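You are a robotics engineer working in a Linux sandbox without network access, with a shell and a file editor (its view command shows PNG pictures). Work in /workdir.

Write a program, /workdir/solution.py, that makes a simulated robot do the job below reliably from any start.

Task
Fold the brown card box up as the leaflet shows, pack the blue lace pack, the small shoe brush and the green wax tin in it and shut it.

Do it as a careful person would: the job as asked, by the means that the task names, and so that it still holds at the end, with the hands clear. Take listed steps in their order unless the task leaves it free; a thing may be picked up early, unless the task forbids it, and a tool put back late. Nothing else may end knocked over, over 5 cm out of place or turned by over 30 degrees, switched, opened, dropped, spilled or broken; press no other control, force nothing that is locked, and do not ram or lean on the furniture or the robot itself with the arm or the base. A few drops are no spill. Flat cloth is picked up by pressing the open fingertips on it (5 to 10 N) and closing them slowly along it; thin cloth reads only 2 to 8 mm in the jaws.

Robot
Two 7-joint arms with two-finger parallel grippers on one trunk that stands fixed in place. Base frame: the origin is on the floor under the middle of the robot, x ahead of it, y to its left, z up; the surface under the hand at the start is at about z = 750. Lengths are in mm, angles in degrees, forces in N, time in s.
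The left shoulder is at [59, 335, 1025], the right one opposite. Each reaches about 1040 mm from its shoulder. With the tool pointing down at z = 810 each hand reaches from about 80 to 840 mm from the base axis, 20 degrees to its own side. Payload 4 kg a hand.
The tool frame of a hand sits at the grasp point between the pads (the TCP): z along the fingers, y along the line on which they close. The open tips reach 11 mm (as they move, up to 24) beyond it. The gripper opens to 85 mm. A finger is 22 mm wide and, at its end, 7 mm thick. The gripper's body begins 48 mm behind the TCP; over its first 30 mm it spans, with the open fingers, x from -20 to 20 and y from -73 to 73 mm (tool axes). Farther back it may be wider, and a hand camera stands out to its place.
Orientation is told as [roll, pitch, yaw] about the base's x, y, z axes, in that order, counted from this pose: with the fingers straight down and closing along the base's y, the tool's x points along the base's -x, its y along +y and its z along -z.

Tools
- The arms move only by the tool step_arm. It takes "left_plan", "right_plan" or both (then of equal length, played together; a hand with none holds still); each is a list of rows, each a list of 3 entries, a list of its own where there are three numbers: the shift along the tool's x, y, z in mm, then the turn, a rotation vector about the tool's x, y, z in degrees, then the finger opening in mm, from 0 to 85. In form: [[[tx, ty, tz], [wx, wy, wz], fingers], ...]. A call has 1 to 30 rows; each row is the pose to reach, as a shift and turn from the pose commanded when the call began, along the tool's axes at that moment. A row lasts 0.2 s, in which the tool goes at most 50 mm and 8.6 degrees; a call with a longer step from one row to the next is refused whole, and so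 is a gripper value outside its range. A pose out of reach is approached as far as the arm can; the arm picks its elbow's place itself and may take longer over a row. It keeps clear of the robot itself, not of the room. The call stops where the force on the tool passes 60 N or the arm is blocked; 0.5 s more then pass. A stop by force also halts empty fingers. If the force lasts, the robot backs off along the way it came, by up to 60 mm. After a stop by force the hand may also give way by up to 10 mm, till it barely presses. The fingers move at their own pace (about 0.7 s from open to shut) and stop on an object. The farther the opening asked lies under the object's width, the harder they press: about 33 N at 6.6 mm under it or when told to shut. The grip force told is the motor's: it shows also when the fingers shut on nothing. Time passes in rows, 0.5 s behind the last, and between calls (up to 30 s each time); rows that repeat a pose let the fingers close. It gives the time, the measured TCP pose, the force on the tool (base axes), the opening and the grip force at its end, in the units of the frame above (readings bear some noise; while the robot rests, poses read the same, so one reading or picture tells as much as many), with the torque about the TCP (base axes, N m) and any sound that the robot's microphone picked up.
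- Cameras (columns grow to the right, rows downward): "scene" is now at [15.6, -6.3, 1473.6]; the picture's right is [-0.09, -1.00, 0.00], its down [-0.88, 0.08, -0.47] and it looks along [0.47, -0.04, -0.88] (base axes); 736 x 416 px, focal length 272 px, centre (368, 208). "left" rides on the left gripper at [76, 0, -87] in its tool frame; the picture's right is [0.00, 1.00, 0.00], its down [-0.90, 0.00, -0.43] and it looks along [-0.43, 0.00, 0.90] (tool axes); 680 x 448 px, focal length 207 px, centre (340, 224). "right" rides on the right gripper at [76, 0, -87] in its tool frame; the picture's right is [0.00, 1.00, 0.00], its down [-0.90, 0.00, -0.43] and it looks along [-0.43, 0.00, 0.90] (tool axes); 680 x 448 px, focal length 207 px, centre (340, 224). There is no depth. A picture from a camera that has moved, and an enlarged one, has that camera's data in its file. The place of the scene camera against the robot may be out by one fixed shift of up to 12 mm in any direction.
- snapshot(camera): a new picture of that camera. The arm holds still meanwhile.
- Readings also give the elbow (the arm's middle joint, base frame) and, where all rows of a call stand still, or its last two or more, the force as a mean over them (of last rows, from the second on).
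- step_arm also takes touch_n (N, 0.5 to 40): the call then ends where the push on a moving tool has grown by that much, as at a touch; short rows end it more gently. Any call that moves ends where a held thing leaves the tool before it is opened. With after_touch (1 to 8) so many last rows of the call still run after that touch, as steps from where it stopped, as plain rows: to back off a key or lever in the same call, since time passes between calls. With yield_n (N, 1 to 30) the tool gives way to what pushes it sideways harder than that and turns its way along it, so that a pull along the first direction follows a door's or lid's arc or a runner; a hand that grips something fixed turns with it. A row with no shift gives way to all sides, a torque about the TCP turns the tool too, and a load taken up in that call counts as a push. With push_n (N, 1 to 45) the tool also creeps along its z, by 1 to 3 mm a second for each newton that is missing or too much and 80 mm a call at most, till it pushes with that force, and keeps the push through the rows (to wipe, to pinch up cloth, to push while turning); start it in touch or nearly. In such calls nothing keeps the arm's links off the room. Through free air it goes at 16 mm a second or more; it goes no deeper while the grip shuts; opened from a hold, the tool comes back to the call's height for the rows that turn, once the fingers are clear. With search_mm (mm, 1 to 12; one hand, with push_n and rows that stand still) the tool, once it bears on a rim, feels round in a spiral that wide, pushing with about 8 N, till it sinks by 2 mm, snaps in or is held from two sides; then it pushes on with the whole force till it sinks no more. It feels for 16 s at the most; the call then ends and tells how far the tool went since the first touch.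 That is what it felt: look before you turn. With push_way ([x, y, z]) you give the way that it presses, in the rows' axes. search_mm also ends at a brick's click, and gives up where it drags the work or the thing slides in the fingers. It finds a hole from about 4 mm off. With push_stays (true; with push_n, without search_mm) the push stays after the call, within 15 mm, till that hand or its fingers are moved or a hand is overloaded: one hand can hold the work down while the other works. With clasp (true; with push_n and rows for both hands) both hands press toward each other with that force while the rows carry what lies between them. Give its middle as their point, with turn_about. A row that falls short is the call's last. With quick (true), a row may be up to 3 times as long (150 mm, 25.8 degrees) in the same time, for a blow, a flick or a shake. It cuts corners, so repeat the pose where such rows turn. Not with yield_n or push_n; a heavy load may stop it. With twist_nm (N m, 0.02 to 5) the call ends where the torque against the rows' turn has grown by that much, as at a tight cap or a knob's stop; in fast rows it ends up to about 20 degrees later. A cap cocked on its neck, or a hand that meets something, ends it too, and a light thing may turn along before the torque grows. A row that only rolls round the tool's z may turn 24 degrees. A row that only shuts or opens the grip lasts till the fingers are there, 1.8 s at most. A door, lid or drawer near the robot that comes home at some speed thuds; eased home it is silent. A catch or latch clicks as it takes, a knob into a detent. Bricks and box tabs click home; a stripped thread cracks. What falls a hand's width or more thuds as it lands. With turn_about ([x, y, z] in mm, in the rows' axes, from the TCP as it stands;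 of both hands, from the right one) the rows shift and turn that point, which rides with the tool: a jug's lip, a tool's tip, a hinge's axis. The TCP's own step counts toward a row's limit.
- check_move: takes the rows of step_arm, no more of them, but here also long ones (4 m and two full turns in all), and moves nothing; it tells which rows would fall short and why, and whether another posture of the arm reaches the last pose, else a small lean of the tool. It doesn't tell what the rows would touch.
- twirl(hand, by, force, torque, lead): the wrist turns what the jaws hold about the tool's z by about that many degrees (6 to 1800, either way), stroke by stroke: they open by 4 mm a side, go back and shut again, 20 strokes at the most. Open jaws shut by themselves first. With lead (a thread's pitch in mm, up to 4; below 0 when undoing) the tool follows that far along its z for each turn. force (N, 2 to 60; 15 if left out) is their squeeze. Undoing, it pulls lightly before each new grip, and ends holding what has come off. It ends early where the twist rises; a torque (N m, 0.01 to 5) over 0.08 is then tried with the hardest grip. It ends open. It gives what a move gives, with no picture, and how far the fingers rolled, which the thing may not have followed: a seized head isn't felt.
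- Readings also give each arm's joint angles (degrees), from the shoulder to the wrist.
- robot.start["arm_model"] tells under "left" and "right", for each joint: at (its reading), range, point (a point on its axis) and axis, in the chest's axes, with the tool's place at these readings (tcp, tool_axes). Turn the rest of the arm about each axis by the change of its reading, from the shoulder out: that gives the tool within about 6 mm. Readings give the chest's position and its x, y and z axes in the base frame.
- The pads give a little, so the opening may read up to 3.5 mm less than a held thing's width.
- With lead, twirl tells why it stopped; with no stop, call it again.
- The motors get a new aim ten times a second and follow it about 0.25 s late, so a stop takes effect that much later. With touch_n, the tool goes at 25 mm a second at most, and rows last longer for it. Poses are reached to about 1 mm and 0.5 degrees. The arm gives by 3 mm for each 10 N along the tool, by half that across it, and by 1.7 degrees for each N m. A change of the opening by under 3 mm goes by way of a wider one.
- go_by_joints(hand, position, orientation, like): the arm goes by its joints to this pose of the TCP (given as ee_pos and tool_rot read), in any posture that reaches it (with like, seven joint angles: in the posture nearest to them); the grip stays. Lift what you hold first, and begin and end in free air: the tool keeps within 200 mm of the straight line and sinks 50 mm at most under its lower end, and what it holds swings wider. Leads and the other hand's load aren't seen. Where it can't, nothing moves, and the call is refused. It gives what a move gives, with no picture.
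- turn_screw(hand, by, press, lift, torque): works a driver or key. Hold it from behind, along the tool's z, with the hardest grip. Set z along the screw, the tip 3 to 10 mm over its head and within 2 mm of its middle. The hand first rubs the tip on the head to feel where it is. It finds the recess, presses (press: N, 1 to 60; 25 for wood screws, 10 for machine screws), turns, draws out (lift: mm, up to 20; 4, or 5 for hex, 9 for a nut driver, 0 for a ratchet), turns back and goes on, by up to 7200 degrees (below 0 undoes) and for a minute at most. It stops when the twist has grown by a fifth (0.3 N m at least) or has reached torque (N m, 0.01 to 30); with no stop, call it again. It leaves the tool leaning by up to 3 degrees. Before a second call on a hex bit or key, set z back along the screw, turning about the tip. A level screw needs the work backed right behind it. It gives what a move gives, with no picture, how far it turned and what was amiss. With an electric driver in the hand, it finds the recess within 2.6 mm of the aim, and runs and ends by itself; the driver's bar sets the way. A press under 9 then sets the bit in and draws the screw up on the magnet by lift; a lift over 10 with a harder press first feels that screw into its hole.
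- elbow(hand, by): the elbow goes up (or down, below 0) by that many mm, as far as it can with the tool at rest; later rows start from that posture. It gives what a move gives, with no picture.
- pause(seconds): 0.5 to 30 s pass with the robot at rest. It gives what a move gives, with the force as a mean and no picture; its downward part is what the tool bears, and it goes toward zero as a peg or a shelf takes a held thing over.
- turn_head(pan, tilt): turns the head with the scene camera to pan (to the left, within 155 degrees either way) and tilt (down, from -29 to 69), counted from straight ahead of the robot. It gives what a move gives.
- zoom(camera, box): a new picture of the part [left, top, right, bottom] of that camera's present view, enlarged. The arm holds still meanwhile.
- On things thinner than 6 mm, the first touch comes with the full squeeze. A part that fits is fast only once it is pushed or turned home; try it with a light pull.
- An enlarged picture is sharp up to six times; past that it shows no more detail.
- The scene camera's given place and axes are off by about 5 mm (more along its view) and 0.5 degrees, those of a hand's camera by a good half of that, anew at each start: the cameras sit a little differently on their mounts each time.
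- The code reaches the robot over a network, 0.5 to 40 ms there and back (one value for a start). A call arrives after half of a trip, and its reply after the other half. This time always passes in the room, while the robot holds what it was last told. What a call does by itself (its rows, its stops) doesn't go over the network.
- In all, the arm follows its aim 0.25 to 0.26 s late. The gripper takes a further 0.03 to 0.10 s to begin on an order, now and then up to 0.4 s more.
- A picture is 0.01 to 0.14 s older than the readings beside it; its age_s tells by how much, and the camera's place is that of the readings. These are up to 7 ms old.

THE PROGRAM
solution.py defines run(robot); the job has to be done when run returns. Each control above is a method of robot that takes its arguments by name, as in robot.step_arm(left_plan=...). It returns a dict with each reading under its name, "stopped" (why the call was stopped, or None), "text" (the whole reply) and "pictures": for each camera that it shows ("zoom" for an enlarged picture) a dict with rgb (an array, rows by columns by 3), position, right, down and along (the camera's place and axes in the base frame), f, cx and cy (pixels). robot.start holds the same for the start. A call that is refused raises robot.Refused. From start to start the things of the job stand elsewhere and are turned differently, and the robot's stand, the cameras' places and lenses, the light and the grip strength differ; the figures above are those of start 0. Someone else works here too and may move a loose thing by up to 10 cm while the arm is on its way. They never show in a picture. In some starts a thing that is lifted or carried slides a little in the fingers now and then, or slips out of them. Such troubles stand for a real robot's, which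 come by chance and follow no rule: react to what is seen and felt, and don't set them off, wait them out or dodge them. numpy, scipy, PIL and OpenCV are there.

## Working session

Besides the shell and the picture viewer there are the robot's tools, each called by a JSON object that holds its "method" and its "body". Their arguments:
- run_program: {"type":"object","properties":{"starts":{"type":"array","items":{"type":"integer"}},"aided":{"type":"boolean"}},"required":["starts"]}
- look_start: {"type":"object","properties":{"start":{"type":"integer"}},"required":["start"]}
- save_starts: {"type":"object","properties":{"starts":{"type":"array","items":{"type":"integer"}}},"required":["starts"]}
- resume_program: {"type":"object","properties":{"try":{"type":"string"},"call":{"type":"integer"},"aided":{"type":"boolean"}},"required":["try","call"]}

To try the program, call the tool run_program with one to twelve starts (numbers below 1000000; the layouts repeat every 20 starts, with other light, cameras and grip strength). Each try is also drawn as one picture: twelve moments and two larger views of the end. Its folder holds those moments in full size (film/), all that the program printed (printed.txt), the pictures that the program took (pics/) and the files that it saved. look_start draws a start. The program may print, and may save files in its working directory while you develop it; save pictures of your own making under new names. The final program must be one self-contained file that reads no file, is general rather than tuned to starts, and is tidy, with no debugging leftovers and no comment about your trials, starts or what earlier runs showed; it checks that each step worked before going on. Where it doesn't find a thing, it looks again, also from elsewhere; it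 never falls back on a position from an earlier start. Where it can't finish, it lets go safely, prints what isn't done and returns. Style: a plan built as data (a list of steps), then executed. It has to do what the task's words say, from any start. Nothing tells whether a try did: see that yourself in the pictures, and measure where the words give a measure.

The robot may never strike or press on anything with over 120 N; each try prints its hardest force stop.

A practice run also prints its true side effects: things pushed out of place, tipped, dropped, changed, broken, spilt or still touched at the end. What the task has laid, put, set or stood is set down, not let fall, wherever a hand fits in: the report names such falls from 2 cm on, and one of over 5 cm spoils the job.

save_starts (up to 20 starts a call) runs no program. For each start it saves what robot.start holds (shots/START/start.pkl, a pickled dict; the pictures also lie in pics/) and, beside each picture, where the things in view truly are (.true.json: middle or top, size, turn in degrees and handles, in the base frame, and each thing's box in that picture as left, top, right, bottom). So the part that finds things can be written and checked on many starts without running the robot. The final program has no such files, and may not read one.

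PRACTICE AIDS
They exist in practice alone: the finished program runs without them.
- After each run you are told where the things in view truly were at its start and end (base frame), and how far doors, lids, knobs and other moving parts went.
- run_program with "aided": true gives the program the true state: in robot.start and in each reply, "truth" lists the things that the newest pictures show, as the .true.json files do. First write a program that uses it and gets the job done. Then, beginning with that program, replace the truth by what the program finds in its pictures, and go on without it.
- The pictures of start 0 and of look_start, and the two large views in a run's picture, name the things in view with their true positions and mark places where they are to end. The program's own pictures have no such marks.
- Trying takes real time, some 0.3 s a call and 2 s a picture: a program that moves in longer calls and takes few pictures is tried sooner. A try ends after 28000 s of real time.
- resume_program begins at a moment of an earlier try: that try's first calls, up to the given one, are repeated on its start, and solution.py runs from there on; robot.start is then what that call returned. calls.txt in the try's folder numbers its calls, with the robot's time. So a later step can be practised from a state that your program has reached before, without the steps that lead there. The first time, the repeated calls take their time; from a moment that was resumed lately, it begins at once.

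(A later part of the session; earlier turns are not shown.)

```bash
cd /workdir; ls; ls dev
```

```text
__pycache__
dev
pics
runs
shots
solution.py
start0
tmp
tools_sum.py
dry.py
e1.py
e2.py
lib.py
mk.sh
mock.py
show.sh
st.py
vis.py
```

```bash
cd /workdir/dev; cat lib.py
```

```text
import numpy as np, json, pickle, math
from scipy.spatial.transform import Rotation as Rot
R0=np.diag([-1.,1.,-1.])
_log=open('log.txt','w')
def log(*a):
    print(*a,file=_log,flush=True)
def V(*a): return np.array(a,float)
def unit(v): v=np.asarray(v,float); return v/np.linalg.norm(v)
def rot(axis,deg): return Rot.from_rotvec(unit(axis)*math.radians(deg)).as_matrix()
def rpy2R(rpy): return Rot.from_euler('xyz',rpy,degrees=True).as_matrix()@R0
def R2rpy(R): return Rot.from_matrix(R@R0.T).as_euler('xyz',degrees=True)
def ori(yaw=0,lean=0,toward=0):
    "hand turned by yaw, its body leaning by lean toward the bearing toward"
    t=math.radians(toward)
    return rot((-math.sin(t),math.cos(t),0),lean)@rot((0,0,1),yaw)@R0
def reach(w): return 11+math.sqrt(57.5**2-(37-(85-w)/2)**2)-44
def f1(v): return '['+' '.join('%.1f'%x for x in v)+']'
def f0(v): return '['+' '.join('%.0f'%x for x in v)+']'
SHORT={'back wall':'BW','left side':'SF','right side':'SN','left back ear':'EbF','right back ear':'EbN','left front ear':'EfF','right front ear':'EfN','front wall':'FW','wall top':'WT','inner wall':'IW','lid':'LID','lid flap':'FL','left lid wing':'WF','right lid wing':'WN'}
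class Rig:
    def __init__(s,robot):
        s.robot=robot; s.r=robot.start; s.cmd={}; s.w={}; s.T={}; s.n=0
        for h in ('left','right'):
            s.sync(h); s.w[h]=min(85,s.r[h+'_width'])
        s.take(s.r)
        s.O=V(0,0,0); s.Q=np.eye(3)
    def take(s,r):
        s.r=r
        s.fresh={t['name']:t for t in r.get('truth',[])}
        s.T.update(s.fresh)
        if r.get('stopped'): log('   stopped:',r['stopped'][:200])
        for l in r['text'].split('\n'):
            if 'sound' in l or 'heard' in l: log('   ',l)
        return r
    def call(s,name,**k):
        s.n+=1
        r=getattr(s.robot,name)(**k)
        if 'left_ee_pos' in r: s.take(r)
        elif 'truth' in r:
            s.fresh={t['name']:t for t in r['truth']}; s.T.update(s.fresh)
        return r
    def meas(s,h): return V(*s.r[h+'_ee_pos']),rpy2R(s.r[h+'_tool_rot'])
    def sync(s,h): s.cmd[h]=s.meas(h)
    def frame_truth(s):
        t=s.T['brown card box']; s.O=V(t['centre'][0],t['centre'][1],750)
        P=[(s.T['brown card box '+n]['pivot'],s.T['brown card box '+n]['axis']) for n in ('front wall','back wall') if 'brown card box '+n in s.fresh]
        s.yaw=(t['yaw']-180+180)%360-180; s.Q=rot((0,0,1),s.yaw)
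    def tip(s,h,measured=True):
        p,R=s.meas(h) if measured else s.cmd[h]
        return s.Q.T@(p+R[:,2]*24.2-s.O)
    def force(s,h): return s.Q.T@V(*s.r[h+'_wrist_force'])
    def state(s,tag=''):
        if type(s.robot).__name__=='Mock': return s.robot.flush(tag)
        a=' '.join('%s=%.0f'%(v,s.fresh['brown card box '+k]['now']) for k,v in SHORT.items() if 'brown card box '+k in s.fresh and abs(s.fresh['brown card box '+k]['now'])>0.6)
        b=s.fresh.get('brown card box')
        bs='' if not b else 'box%s y%.0f t%.0f'%(f1(s.Q.T@(V(*b['centre'])-s.O)),(b['yaw']-180-s.yaw+180)%360-180,b['tilt'])
        log('#%d %s t=%.1f L%s F%s w%.0f R%s F%s w%.1f/%.0f | %s | %s'%(s.n,tag,s.r['time'],f1(s.tip('left')),f0(s.force('left')),s.r['left_width'],f1(s.tip('right')),f1(s.force('right')),s.r['right_width'],s.r['right_grasp_force'],a,bs))
    def pose(s,tip,R,w=None,at=(0,0,24.2)):
        "box-frame place of the tool point at -> base pose"
        Rb=s.Q@R
        return (s.O+s.Q@V(*tip)-Rb@V(*at),Rb,w)
    def dense(s,h,way,step,turn):
        p,R=s.cmd[h]; w=s.w[h]; out=[]
        for (p1,R1,w1) in way:
            w1=w if w1 is None else w1
            rv=Rot.from_matrix(R.T@R1).as_rotvec()
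            a,b=p+R[:,2]*24.2,p1+R1[:,2]*24.2
            n=max(1,math.ceil(np.linalg.norm(p1-p)/step-1e-6),math.ceil(np.degrees(np.linalg.norm(rv))/turn-1e-6))
            for i in range(1,n+1):
                Ri=R@Rot.from_rotvec(rv*i/n).as_matrix()
                out.append((a+(b-a)*i/n-Ri[:,2]*24.2,Ri,w1))
            p,R,w=p1,R1,w1
        return out
    def go(s,left=None,right=None,step=35,turn=8,hold=0,free=False,**kw):
        P={h:s.dense(h,way if isinstance(way,list) else [way],step,turn) for h,way in (('left',left),('right',right)) if way is not None}
        n=max(len(v) for v in P.values())+hold
        for v in P.values(): v+= [v[-1]]*(n-len(v))
        k=0
        while k<n:
            a={}
            for h,v in P.items():
                p0,Rc=s.cmd[h]
                a[h+'_plan']=[[(Rc.T@(p-p0)).tolist(),np.degrees(Rot.from_matrix(Rc.T@R).as_rotvec()).tolist(),float(w)] for p,R,w in v[k:k+30]]
            r=s.call('step_arm',**a,**kw)
            if 'left the tool' in (r.get('stopped') or ''):
                import re
                k+=max(1,int(re.search(r'row (\d+)',r['stopped']).group(1))-1); k=min(k,n-1)
                for h in ('left','right'):
                    if h not in P: P[h]=[(*s.cmd[h],s.w[h])]*n
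                    s.sync(h)
                continue
            for h,v in P.items():
                seg=v[k:k+30]; p,R,w=seg[-1]; m=s.meas(h)[0]; Rc=s.cmd[h][1]
                if r.get('stopped'):
                    pts=[s.cmd[h]]+[q[:2] for q in seg]; best=None
                    for (a0,Ra),(a1,Rb) in zip(pts,pts[1:]):
                        d=a1-a0; t=np.clip((m-a0)@d/max(d@d,1e-9),0,1); e=np.linalg.norm(a0+t*d-m)
                        if best is None or e<best[0]: best=(e,a0+t*d,Ra@Rot.from_rotvec(t*Rot.from_matrix(Ra.T@Rb).as_rotvec()).as_matrix())
                    p,R=best[1:] if best[0]<3 else s.meas(h)
                if 'push_n' in kw:
                    u=Rc@V(*kw.get('push_way',(0,0,1))); p=p+u*((m-p)@u+kw['push_n']*(0.15+0.15*(u@Rc[:,2])**2))
                s.cmd[h]=(p,R); s.w[h]=w
                if 'yield_n' in kw: s.sync(h)
                e=m-s.cmd[h][0]
                if np.linalg.norm(e)>14 and np.linalg.norm(s.r[h+'_wrist_force'])<10:
                    log('   !! short',h,f1(e),s.r[h+'_joint angles'],[l for l in r['text'].split('\n') if not l.startswith(('left_','right_','chest','head','time'))]); raise RuntimeError('short')
                elif np.linalg.norm(e)>1.5 and np.linalg.norm(s.r[h+'_wrist_force'])<1.8 and not r.get('stopped') and free:
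                    log('   resync',h,f1(e)); s.cmd[h]=(m,R)
            if r.get('stopped') and 'touch_n' not in kw: raise RuntimeError('stopped')
            if r.get('stopped'): break
            k+=30
        return r
    def home(s,h,pose,like):
        s.call('go_by_joints',hand=h,position=pose[0].tolist(),orientation=R2rpy(pose[1]).tolist(),like=list(like)); s.cmd[h]=pose[:2]
    def way(s,h,d): return (s.cmd[h][1].T@s.Q@unit(d)).tolist()
    def boxnow(s):
        return s.Q.T@(V(*s.T['brown card box']['centre'])-s.O)
    def shot(s,cam='scene'):
        return s.call('snapshot',camera=cam)['pictures'][cam]
    def view(s,at=(0,0,20),size=200,cam='scene'):
        "zoom on a box-frame point"
        c=s.cams[cam] if cam=='scene' and hasattr(s,'cams') else s.shot(cam)
        if cam=='scene': s.cams={'scene':c}
        d=s.O+s.Q@V(*at)-c['position']; z=d@c['along']
        u,v=c['cx']+c['f']*(d@c['right'])/z,c['cy']+c['f']*(d@c['down'])/z
        H,W=c['rgb'].shape[:2]; hh=c['f']*size/z/2; hw=hh*W/H
        box=[int(max(0,u-hw)),int(max(0,v-hh)),int(min(W,u+hw)),int(min(H,v+hh))]
        return s.call('zoom',camera=cam,box=box)['pictures']['zoom']
```

```bash
cd /workdir/dev; cat st.py; echo ------; cat e2.py
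```

```text
def e2(deg): return V(math.cos(math.radians(deg)),math.sin(math.radians(deg)))
PINCH_R=ori(-90,35,270); PINCH_AT=V(0,70.6,0.8)
def J(g,tag=''): log('   J',tag,f0(g.r['left_joint angles']),f0(g.r['right_joint angles']))
def see(g,tag): g.shot('scene'); g.state(tag)
def setframe(g,x,y,yaw): g.O=V(x,y,750); g.yaw=yaw; g.Q=rot((0,0,1),yaw)
def pinch_pose(g,lift=0,M=np.eye(3),pivot=(0,0,0),w=50):
    p=V(*pivot)+M@(PINCH_AT-V(*pivot))+V(0,0,lift)
    return g.pose(p,M@PINCH_R,w,(-11,0,reach(58)))
def pinch(g):
    R=PINCH_R; at=lambda w:(-11,0,reach(w))
    g.go(right=g.pose((0,70.6,60),R,72,at(72)),free=True)
    g.go(right=g.pose((0,70.6,8),R,72,at(72)),free=True,hold=1)
    g.go(right=g.pose((0,70.6,-4),R,72,at(72)),step=2,touch_n=3)
    g.go(right=[g.pose((0,70.6,0),R,w,at(max(w,58))) for w in (68,63,58,50)],hold=3); g.state('pinched')
def carry(g,x,y,yaw):
    a=pinch_pose(g,6); setframe(g,x,y,yaw)
    g.go(right=[a,pinch_pose(g,6),pinch_pose(g,0)],step=20,turn=4); see(g,'carried')
def frame(z,x):
    z=unit(z); x=unit(V(*x)-z*(V(*x)@z)); return np.column_stack([x,np.cross(z,x),z])
def ramp(s,lean,skew,cam=(-1,0,0)):
    "finger whose narrow face is a ramp leaning out by lean; body skewed toward +b"
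    e=e2(lean); k=e2(skew); u=V(s*e[1]*k[0],k[1],e[0]*k[0]); n=V(-s*e[0],0,e[1])
    sg=np.sign(n@V(*cam)); return frame(-u,n*sg),(11*sg,0,24.2)
def side_tip(s,phi,b,lean,m=18,pre=0):
    e=e2(phi); P=V(86.5,1.5)+1.5*V(e[1],-e[0])+48*e-m*e2(max(phi,90-lean))
    return V(s*(P[0]-pre),b,P[1])
def park(g,h):
    return g.pose((0,240,170),ori(0,15,90),0) if h=='left' else g.pose((0,-220,260),ori(-90,15,270),0)
def raise_side(g,s,pivot_a):
    lean=27; R,at=ramp(s,lean,32 if s>0 else 8); piv=V(-s*pivot_a,0,0); b=52
    t0=math.degrees(math.asin(33/(145+pivot_a)))
    def both(phi,t,out=0,pre=0,up=0,lift=0,side=0):
        M=rot((0,1,0),-s*t)
        p=piv+M@(side_tip(s,phi,b,lean,pre=pre)+V(s*out,side,0)-piv)+V(0,0,up)
        return g.pose(p,R,0,at),pinch_pose(g,lift,M,piv)
    l,r=both(0,t0,out=20,up=90,side=60); g.go(left=l,right=r,free=True)
    g.go(left=[both(0,t0,out=16,up=30)[0],both(0,t0,out=14)[0],both(0,t0,out=2)[0]],step=20,hold=1); see(g,'under')
    for chunk in ((4,8,12,16,20),(25,30,35,40,45),(52,60,68,76,84,92,100)):
        P=[both(phi,t0*max(0,1-phi/38),pre=3,lift=-6*min(1,phi/45)) for phi in chunk]
        g.go(left=[p[0] for p in P],right=[p[1] for p in P]); see(g,'phi%d'%chunk[-1])
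    J(g); g.view((0,0,20),350)
    g.go(left=[both(phi,0)[0] for phi in (80,60,45)]+[both(45,0,out=18)[0],both(45,0,out=28,up=90,side=40)[0],park(g,'left')],step=25)
    g.go(right=pinch_pose(g,0)); see(g,'rest')
TIP=V(0,0,24.2)
CORN=np.array([(x,y,0) for x in (-11,11) for y in (-6.5,6.5)]+[(x,y,-8) for x in (-7,7) for y in (-13,13)],float)
def bear(g,P,n,R,gap=0):
    "pose of the shut finger that bears on the plane through P with outward normal n"
    n=unit(n); return g.pose(V(*P)+n*(gap+(-(CORN@R.T)@n).max()),R,0)
def unpinch(g):
    at=lambda w:(-11,0,reach(w))
    g.go(right=[g.pose((0,70.6,0.8),PINCH_R,66,at(60)),g.pose((0,70.6,1.5),PINCH_R,66,at(66)),g.pose((0,70.6,1.5),PINCH_R,66,at(66)),g.pose((0,68,12),PINCH_R,66,at(66))],step=4)
def press(g,h,at,R,depth=8):
    up=V(0,0,1); P=V(at[0],at[1],3)
    g.go(**{h:[bear(g,P,up,R,14),bear(g,P,up,R,4)]},hold=2,free=True)
    g.go(**{h:bear(g,P,up,R,-depth)},step=4); g.holder=bear(g,P,up,R,2)
def overfold(g,s,hold,top=162):
    R,at=ramp(s,20 if s>0 else 18,30 if s>0 else 12); b=38 if s>0 else 30
    def on(phi,gap=0,up=0,side=0):
        e=e2(phi); n=V(s*e[1],0,-e[0]); r=np.interp(phi,[90,135],[22,34])
        return bear(g,V(s*(86.5+r*e[0]),b+side,1.5+r*e[1]+up)+1.5*n,n,R,gap)
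    g.go(left=[on(90,44,90,40),on(90,40,25),on(90,38)],free=True)
    g.go(left=[on(90)]+[on(p) for p in np.linspace(100,top,9)],step=12); see(g,'over')
    g.call('pause',seconds=hold); see(g,'held')
    g.go(left=[on(p) for p in (140,120,105,90)]+[on(90,14),on(90,20,80)],step=20); see(g,'rest')
def ear(g,h,s,t,phi,top,hold,yaw,first=-30):
    e=e2(phi); er=V(s*e[0],0,e[1]); ni=V(-s*e[1],0,e[0]); B=V(0,t,0); rho=43 if t>0 else 38
    R=ori(yaw,8,40*t)
    def on(eps,gap=0,up=0):
        c=e2(eps); o=B*c[1]-ni*c[0]
        return bear(g,V(s*86.5,74*t,1.5)+(21+up)*er+rho*(B*c[0]+ni*c[1])+1.5*o,o,R,gap)
    g.go(**{h:[on(first,14,70),on(first,12)]},free=True)
    g.go(**{h:[on(x) for x in np.linspace(first,top,15)]}); see(g,'ear')
    if hold: g.call('pause',seconds=hold)
    g.go(**{h:[on(x) for x in np.linspace(top,62,6)[1:]]+[on(62,4,75)]}); see(g,'rest')
def side_grip(g,s,phi,w,up=0,lift=0,pitch=0,b=-35,r=15):
    e=e2(phi); er=V(s*e[0],0,e[1]); k=e2(25); u=er*k[0]+V(0,-k[1],0)
    R=frame(-u,(0,1,0)); M=rot((1,0,0),pitch); piv=V(0,-306,0)
    return g.pose(piv+M@(V(s*86.5,b,1.5)+r*er+up*u-piv)+V(0,0,lift),M@R,w)
def front_tip(g,phi,a,lean=40,m=16,out=0,up=0,lift=0):
    e=e2(phi); P=V(76.5,1.5)+1.5*V(e[1],-e[0])+105*e-m*e2(max(phi,90-lean))
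    return g.pose((a,P[0]+out,P[1]+up+lift),ori(180,lean,90),0,(0,6.5,24.2))
def roll_pose(g,sig,a=-8,w=None,extra=2,dz=0):
    lean=np.interp(sig,[0,60,110,150],[35,27,20,0]); r=np.interp(sig,[60,120],[33,42])
    d=lambda x:V(-e2(x)[1],e2(x)[0])
    P=V(76.5,49.3)+7*d(min(97,sig*0.85))+r*d(sig)+1.5*e2(sig)
    R=ori(180,lean,90)
    back=6.5*np.clip((90+lean-sig-10)/20,0,1)
    if w is None: w=min(52,(78+extra-P[0])/e2(lean)[0]-back)
    return g.pose((a,P[0],P[1]+dz),R,w,(0,w/2+back,reach(w)))
def wall_pinch(g,w,cmd,z=8,lean=0,a=-8,b=78):
    return g.pose((a,b,z),ori(180,lean,90),cmd,(0,-w/2,reach(w)))
def reframe(g):
    if type(g.robot).__name__!='Mock': g.shot('scene'); g.frame_truth(); log('   frame',f1(g.O),g.yaw)
def nudge(g,s,top):
    R,at=ramp(s,18,12); b=20
    def on(phi,gap=0,up=0,side=0):
        e=e2(phi); n=V(s*e[1],0,-e[0]); r=30
        return bear(g,V(s*(86.5+r*e[0]),b+side,1.5+r*e[1]+up)+1.5*n,n,R,gap)
    g.go(left=[on(90,20,90,40),on(90,20,25),on(90,16)],free=True)
    g.go(left=[on(top)],step=6,hold=3); see(g,'nudge')
    g.go(left=[on(90,16),on(90,20,80)],step=20); see(g,'rest')
def front(g):
    s=1; 
    g.go(right=side_grip(g,s,82,34,up=90))
    g.go(right=[side_grip(g,s,82,34,up=70),side_grip(g,s,82,34)],left=front_tip(g,0,50,out=40,up=110),free=True,hold=1)
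    g.go(right=[side_grip(g,s,82,w) for w in (24,14,0)],hold=2); see(g,'grip')
    g.go(right=side_grip(g,s,84,0,pitch=4.2,lift=2),left=[front_tip(g,0,50,out=25,up=60),front_tip(g,0,50,out=18,lift=23)],step=15); see(g,'lift')
    g.go(left=front_tip(g,0,50,lift=23)); see(g,'under')
    for chunk in ((4,8,12,16,20,25,30),(38,46,54,62,70,78)):
        f=lambda p:max(0,1-p/20)
        g.go(left=[front_tip(g,p,50,lift=23*f(p)) for p in chunk],right=[side_grip(g,s,89-5*f(p),0,pitch=4.2*f(p),lift=2*f(p)-4*(1-f(p))) for p in chunk]); see(g,'fw%d'%chunk[-1])
    g.view((0,60,20),350)
def roll(g):
    g.go(left=[roll_pose(g,0,30,w=20)]+[roll_pose(g,x,20) for x in (10,20,30)]); see(g,'r30')
    g.go(left=[roll_pose(g,x,10) for x in (40,50,60,70,80,90)]); see(g,'r90'); g.view((0,60,20),300)
    g.go(left=[roll_pose(g,x,0) for x in (100,110,120,135)]); see(g,'r135'); g.view((0,60,20),300)
    g.go(left=[roll_pose(g,x) for x in (145,155,165,175)]); see(g,'r175')
    g.go(left=[roll_pose(g,180,w=0)],hold=3); see(g,'pinch'); g.view((0,60,20),300)
def lid_frame(beta,lam):
    e=e2(beta); t=e2(beta+lam)
    return V(0,-76.5-47.7*e[0],1.5+47.7*e[1]),V(0,-t[0],t[1]),V(0,t[1],t[0])
def wall_grip(g,w,up=0,pitch=0,dz=0):
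    R=ori(180); M=rot((1,0,0),-pitch); piv=V(0,78,0)
    return g.pose(piv+M@(V(-6,73.3,12)-up*R[:,2]-piv)+V(0,0,dz),M@R,w)
def back_tip(g,phi,lean=40,m=16,out=0,up=0,lift=0):
    e=e2(phi); P=V(76.5,1.5)+1.5*V(e[1],-e[0])+229*e-m*e2(max(phi,90-lean))
    return g.pose((0,-P[0]-out,P[1]+up+lift),ori(180,lean,270),0,(0,-6.5,24.2))
def raise_back(g):
    g.go(left=wall_grip(g,0,pitch=5.5,dz=1),right=[back_tip(g,0,out=25,up=60),back_tip(g,0,out=20,lift=23)],step=20); see(g,'lift')
    g.go(right=back_tip(g,0,lift=23))
    f=lambda p:max(0,1-p/12); A=(3,6,9,12,16,22,30,40,50,60,70,80,88,96,104)
    g.go(right=[back_tip(g,p,lift=23*f(p)) for p in A],left=[wall_grip(g,0,pitch=5.5*f(p),dz=f(p)-4*(1-f(p))) for p in A],step=45); see(g,'back up')
    g.call('pause',seconds=2)
    g.go(right=[back_tip(g,p) for p in (90,75,60,48)]+[back_tip(g,48,out=25),back_tip(g,48,out=25,up=90)]); see(g,'rest')
def crease(s,beta,lam):
    "point on the crease, outward, forward, along"
    H,u,n=lid_frame(beta,lam)
    if s: return H+V(82.5*s,0,0)+103*u,V(s,0,0),n,u
    return H+143.1*u+V(30,0,0),u,n,V(1,0,0)
def fork(g,s,beta,lam,psi,w,up=0):
    C,A,n,ax=crease(s,beta,lam); c=e2(psi); e=A*c[0]+n*c[1]; t=e2(12 if s else 74)
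    k=ax*t[0]+e*t[1]
    return g.pose(C+(23 if s else 16)*e+up*k,frame(-k,s*e if s else ax),w,(0,0,reach(w)))
def vee(g,s,beta,lam,psi,up=0,back=0,w=None):
    C,A,n,ax=crease(s,beta,lam); c=e2(psi); r=28
    B=V(r*c[0]+1.5*c[1],r*c[1]-1.5*c[0]); F=V(min(-14,B[0]),-1.5); d=unit(B-F)
    if s: t=e2(18); k=ax*t[0]+A*t[1]
    else: k=A*d[1]-n*d[0]
    PB=C+A*B[0]+n*B[1]; PA=C+A*F[0]+n*F[1]
    if s: PA=PA+ax*((PB-PA)@k)/(ax@k)
    gap=np.linalg.norm(PB-PA); y=unit(PB-PA); x=np.cross(y,-k); inw=-A*d[1]+n*d[0]
    x=-s*x*np.sign(x@inw) if s else ax
    return g.pose((PA+PB)/2+up*k-back*n,frame(-k,x),gap if w is None else w,(-11*s,0,reach(gap)))
def tuck(g,s,rest,top=168):
    b0,l0=rest; work=(74,6) if s else (24,0)
    g.go(right=[fork(g,s,b0,l0,0,70,up=100 if s else 60)],free=True)
    g.go(right=fork(g,s,b0,l0,0,70),step=25); see(g,'fork in')
    g.go(right=[fork(g,s,b0,l0,0,w) for w in (50,30,15,0)],hold=1); see(g,'fork shut')
    mix=lambda t:(b0+(work[0]-b0)*t,l0+(work[1]-l0)*t)
    g.go(right=[fork(g,s,*mix(min(1,p/60)),p,0) for p in range(7,106,7)],hold=3); see(g,'forked'); g.view((0,-100,100),400)
    g.go(right=[fork(g,s,*mix((p-56)/49),p,0) for p in range(98,55,-7)]); 
    g.go(right=[fork(g,s,b0,l0,56,w) for w in (12,24)],hold=1)
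    g.go(right=fork(g,s,b0,l0,56,24,up=95 if s else 50)); see(g,'fork out')
    g.go(right=[vee(g,s,b0,l0,35,up=100 if s else 40,back=25),vee(g,s,b0,l0,35,back=25)],free=True); see(g,'vee in')
    mix=lambda t:(b0+(88-b0)*t,l0+(6-l0)*t)
    g.go(right=[vee(g,s,*mix(t),35) for t in np.linspace(0,1,6)],step=20); see(g,'vee up')
    g.go(right=[vee(g,s,88,6,p) for p in np.linspace(35,110,10)]); see(g,'vee 110')
    g.go(right=[vee(g,s,88,6,p) for p in (122,134,145,157,top)],hold=2); see(g,'vee flat'); g.view((0,-100,100),400)
    g.call('pause',seconds=2)
    g.go(right=[vee(g,s,88,6,p) for p in (150,135,120,105,90,80)]); see(g,'vee open')
    g.go(right=[vee(g,s,*mix(t),80) for t in (.75,.5,.25,0)]+[vee(g,s,b0,l0,80,back=12),vee(g,s,b0,l0,80,back=12,up=100 if s else 50)]); see(g,'rest')
def slide(g,x,y,yaw):
    setframe(g,x,y,yaw); g.go(left=wall_grip(g,0),step=15,turn=3); g.go(left=wall_grip(g,0,dz=-4))
def scoop(g,beta,lam,back=0,up=0,w=62):
    C,A,n,ax=crease(0,beta,lam); R=ori(180,60,270)
    return g.pose(C-14*A-(1.5+back)*n-up*R[:,2],R,w,(0,w/2,reach(w)))
def corner_grip(g,w,up=0,dz=0):
    R=ori(180,32,0)
    return g.pose(V(50,73.3,29+dz)-up*R[:,2],R,w)
def lid_tip(g,total,d=122,gap=0,up=0):
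    beta=min(90,total-6); H,u,n=lid_frame(beta,total-beta); lean=np.interp(total,[60,90,165],[55,45,8])
    return bear(g,H+d*u-1.5*n+V(0,0,up),-n,ori(180,lean,270),gap)
def lid_push(g,T,d,gap=0,w=54):
    beta=min(90,T-5); H,u,n=lid_frame(beta,T-beta); P=H+d*u-1.5*n
    run=P[1]+78; lean=55 if run<30 or d>46 else math.degrees(math.acos(min(1,run/w)))
    R=ori(180,lean,270); K=np.array([(0,0,0),(0,-6.5,0),(0,-13,-8)])@R.T
    return g.pose(P-n*(gap+(K@n).max()),R,w,(0,-w/2,reach(w)))
def wall_press(g,dz=0,out=0):
    R=ori(90,45,90); return g.pose(V(0,73.5,51+dz)-out*R[:,2],R,0,(-11,0,24.2))
def flap_push(g,T,psi,r=21,gap=0,up=0):
    C,A,n,ax=crease(0,90,T-90); c=e2(psi); e=A*c[0]+n*c[1]; o=A*c[1]-n*c[0]; C[0]=0
    return g.pose(C+r*e+(1.5+gap)*o+V(0,0,up),ori(90,18,90),0,(11,0,24.2))
------
def run(robot,x0=429.5,y0=-70):
    g=Rig(robot); g.shot('scene'); setframe(g,x0,y0,0); b0,l0=40,3; s=0
    if type(robot).__name__=='Mock':
        g.home('right',fork(g,0,b0,l0,56,24,up=50),[-45,40,-40,95,30,60,-20]); g.home('left',wall_grip(g,0),[20,30,0,100,0,45,-20]);  g.state('pre')
    g.w['right']=24; g.w['left']=0
    g.go(right=[scoop(g,b0,l0,back=10,up=70,w=54),lid_push(g,43,175,gap=12),lid_push(g,43,122,gap=12)],left=[wall_grip(g,20),wall_grip(g,30),wall_grip(g,30,up=70)],free=True)
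    g.go(left=[wall_press(g,60),wall_press(g,8)],free=True,hold=2); g.go(left=wall_press(g,-12),step=4); see(g,'hold')
    g.go(right=[lid_push(g,t,122) for t in np.arange(48,121,6)]); see(g,'120')
    g.go(right=[lid_push(g,t,122) for t in (126,132,138,144)]); see(g,'144'); g.view((0,0,100),350)
    g.go(right=[lid_push(g,144,d) for d in (100,80,60,47,42)],step=15); see(g,'vee')
    g.go(left=[wall_press(g,3),wall_press(g,12,40),flap_push(g,144,40,gap=40,r=50),flap_push(g,144,48,gap=14)]); see(g,'over flap')
    A=list(zip(np.linspace(144,152,8),np.linspace(53,102,8)))
    g.go(left=[flap_push(g,t,p) for t,p in A],right=[lid_push(g,t,42) for t,p in A]); see(g,'flap in'); g.view((0,0,70),300)
    A=(156,160,163,166,169)
    g.go(left=[flap_push(g,t,102) for t in A],right=[lid_push(g,t,42) for t in A]); see(g,'169'); g.view((0,0,70),300)
    g.go(left=[flap_push(g,169,102,gap=10,up=2),flap_push(g,169,102,gap=14,up=45)]); see(g,'flap free')
    R=ori(90,8,90); top=lambda z:bear(g,V(0,50,z),V(0,0,1),R)
    g.go(left=[top(100),top(75),top(62),top(54)],right=[lid_push(g,t,42) for t in (169,172,175,177)],step=15); g.go(left=top(44),step=3,hold=2); see(g,'home'); g.view((0,0,50),300)
    g.call('pause',seconds=5)
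    g.go(left=[top(52),top(58),top(90)],step=8); see(g,'left off')
    p,R=g.cmd['right']; g.go(right=[(p-R[:,2]*d,R,54) for d in (5,12,60)],step=12); see(g,'right off')
    g.go(left=g.pose((0,200,140),ori(90,10,90),0))
    for i in range(3): g.call('pause',seconds=8); see(g,'wait'); log([(k[15:],v['now']) for k,v in g.fresh.items() if 'now' in v and ('lid' in k or 'back wall' in k)])
    g.view((0,0,50),300)
```

```bash
cd /workdir/dev; cat mock.py; cat dry.py; cat show.sh; cat mk.sh; cat vis.py; ls ../runs
```

```text
"kinematic dry run: reach, joint limits, hand-hand / arm / mast / table clearance"
import numpy as np, pickle, math, sys, copy
from scipy.spatial.transform import Rotation as Rot
from scipy.spatial import cKDTree
R0=np.diag([-1.,1.,-1.])
def rodr(k,t):
    K=np.array([[0,-k[2],k[1]],[k[2],0,-k[0]],[-k[1],k[0],0]]); return np.eye(3)+math.sin(t)*K+(1-math.cos(t))*K@K
class Arm:
    def __init__(s,m):
        s.at=np.radians(m['at']); s.ax=np.array(m['axis']); s.ax/=np.linalg.norm(s.ax,axis=1)[:,None]
        s.pt=np.array(m['point'])+[0,0,1024.8]; s.lim=np.radians(m['range'])
        s.p0=np.array(m['tcp'])+[0,0,1024.8]; s.R0=Rot.from_matrix(np.array(m['tool_axes']).T).as_matrix(); s.q=s.at.copy()
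    def fk(s,q):
        R=np.eye(3); t=np.zeros(3); A=[];P=[]
        for i in range(7):
            A.append(R@s.ax[i]); P.append(R@s.pt[i]+t)
            Ri=rodr(s.ax[i],q[i]-s.at[i]); t=t+R@(s.pt[i]-Ri@s.pt[i]); R=R@Ri
        return R@s.p0+t,R@s.R0,np.array(A),np.array(P)
    def ik(s,p,R,it=25):
        q=s.q.copy(); mid=s.lim.mean(1); half=(s.lim[:,1]-s.lim[:,0])/2
        for k in range(it):
            pp,RR,A,P=s.fk(q)
            e=np.r_[(p-pp)/300,Rot.from_matrix(R@RR.T).as_rotvec()]
            if np.abs(e).max()<3e-4 and k>1: break
            Jm=np.vstack([np.cross(A,pp-P).T/300,A.T])
            u=(q-mid)/half; W=np.ones(7)
            for rep in range(2):
                Jp=(W[:,None]*Jm.T)@np.linalg.inv((Jm*W)@Jm.T+1e-4*np.eye(6))
                dq=Jp@e
                if k<2: dq+=(np.eye(7)-Jp@Jm)@(W*(-0.03*u**7-0.004*(q-s.at)*[0,0,1,0,0,0,0]))
                W=np.where(((q+dq)<s.lim[:,0])|((q+dq)>s.lim[:,1]),0.,W)
            dq*=min(1,0.2/max(1e-9,np.abs(dq).max())); q=np.clip(q+dq,s.lim[:,0],s.lim[:,1])
        s.q=q; pp,RR,A,P=s.fk(q); s.P=P
        return pp,RR
def boxpts(lo,hi,d=9):
    g=[np.linspace(a,b,max(2,int(round((b-a)/d))+1)) for a,b in zip(lo,hi)]
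    P=np.stack(np.meshgrid(*g,indexing='ij'),-1).reshape(-1,3)
    return P[(np.isclose(P,lo)|np.isclose(P,hi)).any(1)]
def cyl(r,z0,z1,d=12):
    return np.array([(r*math.cos(t),r*math.sin(t),z) for z in np.arange(z0,z1+1,d) for t in np.linspace(0,6.283,20,endpoint=False)])
BODY=np.vstack([cyl(37.5,-150,-100),cyl(46,-310,-160),boxpts((-57,-16,-120),(-35,16,-82)),boxpts((62,-15,-118),(100,15,-84)),boxpts((38,-47,-185),(80,47,-140)),boxpts((-20,-20,-85),(20,20,-48)),boxpts((-14,-42,-100),(14,42,-75))])
def reach(w): return 11+math.sqrt(57.5**2-(37-(85-w)/2)**2)-44
_c={}
def hand(w):
    w=int(round(w))
    if w not in _c:
        z=reach(w); h=w/2; k=np.interp(w,[0,40,85],[61,65,73]); kz=np.interp(w,[0,40,85],[-62,-73,-90]); L=[BODY]
        for sg in (1,-1):
            P=[boxpts((-11,h,z-38),(11,h+6.5,z),6),boxpts((-7,h+6.5,z-38),(7,h+13,z-8),6),boxpts((-14,h,z-52),(14,h+28,z-42),8)]
            P+=[np.array([(x,(h+28)*(1-t)+k*t,(z-46)*(1-t)+kz*t) for t in np.linspace(0,1,6) for x in (-16,0,16)])]
            L+=[p*[1,sg,1] for p in P]
        _c[w]=np.vstack(L)
    return _c[w]
def segd(P,a,b):
    d=b-a; t=np.clip((P-a)@d/(d@d),0,1); return np.linalg.norm(P-a-t[:,None]*d,axis=1).min()
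class Refused(Exception): pass
class Mock:
    Refused=Refused
    def __init__(s,n=0,out=print):
        s.start=pickle.load(open('/workdir/shots/%d/start.pkl'%n,'rb')); s.arm={h:Arm(s.start['arm_model'][h]) for h in ('left','right')}
        s.cmd={h:s.arm[h].fk(s.arm[h].q)[:2] for h in s.arm}; s.pose=dict(s.cmd); s.w={h:85. for h in s.arm}; s.t=0; s.n=0; s.out=out; s.worst={}; s.tag=''; s.bad=0
        for h in s.arm: s.arm[h].ik(*s.cmd[h])
    def reply(s):
        r={'time':s.t,'stopped':None,'text':'','pictures':dict(s.start['pictures'],zoom=s.start['pictures']['scene'])}
        for h in s.arm:
            p,R=s.pose[h]; r.update({h+'_ee_pos':p.tolist(),h+'_tool_rot':Rot.from_matrix(R@R0.T).as_euler('xyz',degrees=True).tolist(),h+'_wrist_force':[0,0,0],h+'_moment':[0,0,0],h+'_width':s.w[h],h+'_grasp_force':0,h+'_joint angles':np.degrees(s.arm[h].q).tolist()})
        return r
    def note(s,k,v): s.worst[k]=min(s.worst.get(k,1e9),v)
    def flush(s,tag):
        W=s.worst; lim={'hh':12,'arm':25,'mast':20,'tab':4,'Lj':3,'Rj':3,'Lw':0,'Rw':0,'Lreach':-1,'Rreach':-1,'leaf':10,'wall':0}
        bad=[k for k in W if W[k]<lim[k]]; s.bad+=bool(bad)
        s.out('%-14s t=%3.0f %s %s'%(tag,s.t,' '.join('%s=%.0f'%kv for kv in W.items() if kv[1]<lim[kv[0]]+45 and not (kv[0].endswith('reach') and kv[1]>-1)),('BAD '+','.join(bad)+' L'+str(np.degrees(s.arm['left'].q).round().astype(int).tolist())+' R'+str(np.degrees(s.arm['right'].q).round().astype(int).tolist())) if bad else '')); s.worst={}
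    def check(s):
        C={}
        for h in s.arm:
            p,R=s.pose[h]; C[h]=p+hand(s.w[h])@R.T; A=s.arm[h]; H=h[0].upper()
            s.note(H+'j',np.degrees(np.minimum(A.q-A.lim[:,0],A.lim[:,1]-A.q).min()))
            s.note('tab',(p+BODY@R.T)[:,2].min()-750); s.note('tab',A.P[3:6,2].min()-750-90)
            s.note('mast',min(segd(np.vstack([C[h]]),np.array([0,0,700.]),np.array([0,0,1500.]))-35,segd(np.linspace(A.P[3],A.P[5],12),np.array([0,0,700.]),np.array([0,0,1500.]))-35-48))
            if hasattr(s,'foot'): Q=C[h][C[h][:,2]<1030]; s.note('leaf',((s.foot+0.73*(Q[:,2]-750)-Q[:,0])*0.81).min() if len(Q) else 999)
        s.note('wall',min(480-C['left'][:,1].max(),480-55-s.arm['left'].P[3:6,1].max()))
        s.note('hh',cKDTree(C['left']).query(C['right'][::2])[0].min()-3)
        L,Rr=s.arm['left'].P,s.arm['right'].P
        for P,Q,c in ((L,Rr,C['right']),(Rr,L,C['left'])):
            s.note('arm',min(segd(c,P[3],P[5])-50,segd(np.linspace(Q[3],Q[5],10),P[3],P[5])-100))
    def step_arm(s,left_plan=None,right_plan=None,**kw):
        plans={h:p for h,p in (('left',left_plan),('right',right_plan)) if p}; base=dict(s.cmd)
        for i in range(len(next(iter(plans.values())))):
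            for h,pl in plans.items():
                t,w,o=pl[i]; p0,Rb=base[h]; p=p0+Rb@np.array(t); R=Rb@Rot.from_rotvec(np.radians(w)).as_matrix()
                assert np.linalg.norm(p-s.cmd[h][0])<50.01 and np.degrees(Rot.from_matrix(R@s.cmd[h][1].T).magnitude())<(24.01 if np.linalg.norm(w[:2])<1e-6 else 8.61),(h,i)
                s.cmd[h]=(p,R); s.w[h]=o; pp,RR=s.arm[h].ik(p,R)
                s.note(h[0].upper()+'reach',-max(np.linalg.norm(pp-p),np.degrees(Rot.from_matrix(R@RR.T).magnitude())))
                s.pose[h]=(p,R)
            s.t+=.2; s.check()
        s.t+=.5; return s.reply()
    def go_by_joints(s,hand,position,orientation,like):
        A=s.arm[hand]; A.q=np.radians(like); p=np.array(position); R=Rot.from_euler('xyz',orientation,degrees=True).as_matrix()@R0
        A.ik(p,R,100); s.cmd[hand]=s.pose[hand]=(p,R); s.t+=3; s.check(); return s.reply()
    def pause(s,seconds): s.t+=seconds; return s.reply()
    def snapshot(s,camera): return s.reply()
    def zoom(s,**k): return s.reply()
    def turn_head(s,**k): return s.reply()
import sys,os; sys.path.insert(0,'/workdir/dev'); os.chdir('/tmp')
from mock import Mock
ns={}; exec(open('/workdir/solution.py').read(),ns)
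for a in sys.argv[1:]:
    x0,y0,foot=map(float,a.split(',')); print('==',a)
    m=Mock(0); m.foot=foot; ns['run'](m,x0,y0)
#!/bin/bash
rm -f /workdir/tmp/m1.png; cd /workdir/runs; d=$(ls -d * | tail -1); echo $d; cat $d/log.txt | sed 's/ EfF=9[01]//; s/ EfN=9[01]//; s/ FW=[89][09] WT=[78][0-9] IW=[0-9]*//; s/S[FN]=[89][09] //g'; tail -1 $d/calls.txt; cd ../dev; python3 -c "
from vis import *
fs=sorted(glob.glob('../runs/$d/pics/*zoom.png'))[-${1:-6}:]
if fs: montage(fs,'../tmp/m1.png',2 if len(fs)<5 else 3,(736,416) if len(fs)<5 else (552,312))"
#!/bin/bash
cd /workdir/dev; cat lib.py "$@" > ../solution.py; python3 -m py_compile ../solution.py && echo ok
import numpy as np, json, cv2, math, glob
from PIL import Image, ImageDraw
def load(f):
    c=json.load(open(f[:-4]+'.json')); c={k:(np.array(v) if isinstance(v,list) else v) for k,v in c.items()}
    c['rgb']=np.array(Image.open(f).convert('RGB')); return c
def proj(c,P):
    d=P-c['position']; z=d@c['along']
    return c['cx']+c['f']*(d@c['right'])/z,c['cy']+c['f']*(d@c['down'])/z
def rect(c,O,yaw,ar,br,s,z=753):
    "rows: a descending, cols: b descending"
    a=np.arange(ar[1],ar[0],-1/s); b=np.arange(br[1],br[0],-1/s)
    B,A=np.meshgrid(b,a); t=math.radians(yaw)
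    P=np.stack([O[0]+A*math.cos(t)-B*math.sin(t),O[1]+A*math.sin(t)+B*math.cos(t),np.full_like(A,z)],-1)
    u,v=proj(c,P)
    return cv2.remap(c['rgb'],(u-.5).astype('f4'),(v-.5).astype('f4'),cv2.INTER_LINEAR)
def montage(fs,out,cols=2,size=None):
    ims=[Image.open(f).convert('RGB') for f in fs]
    w,h=size or (max(i.size[0] for i in ims),max(i.size[1] for i in ims))
    W=Image.new('RGB',(w*cols,h*((len(ims)+cols-1)//cols)))
    for i,m in enumerate(ims):
        m.thumbnail((w,h),Image.LANCZOS); ImageDraw.Draw(m).text((3,3),fs[i].split('/')[-1],fill=(255,255,0)); W.paste(m,((i%cols)*w,(i//cols)*h))
    W.save(out)
002_start0
003_start0
004_start0
005_start0
006_start0
007_start0
008_start0
009_start0
010_start0
011_start0
012_start0
013_start0
014_start4
015_start0
016_start0
017_start0
018_start0
019_start0
020_start0
021_start0
022_start0
023_start0
024_start0
025_start0
026_start0
027_start0
028_start0
029_start0
```

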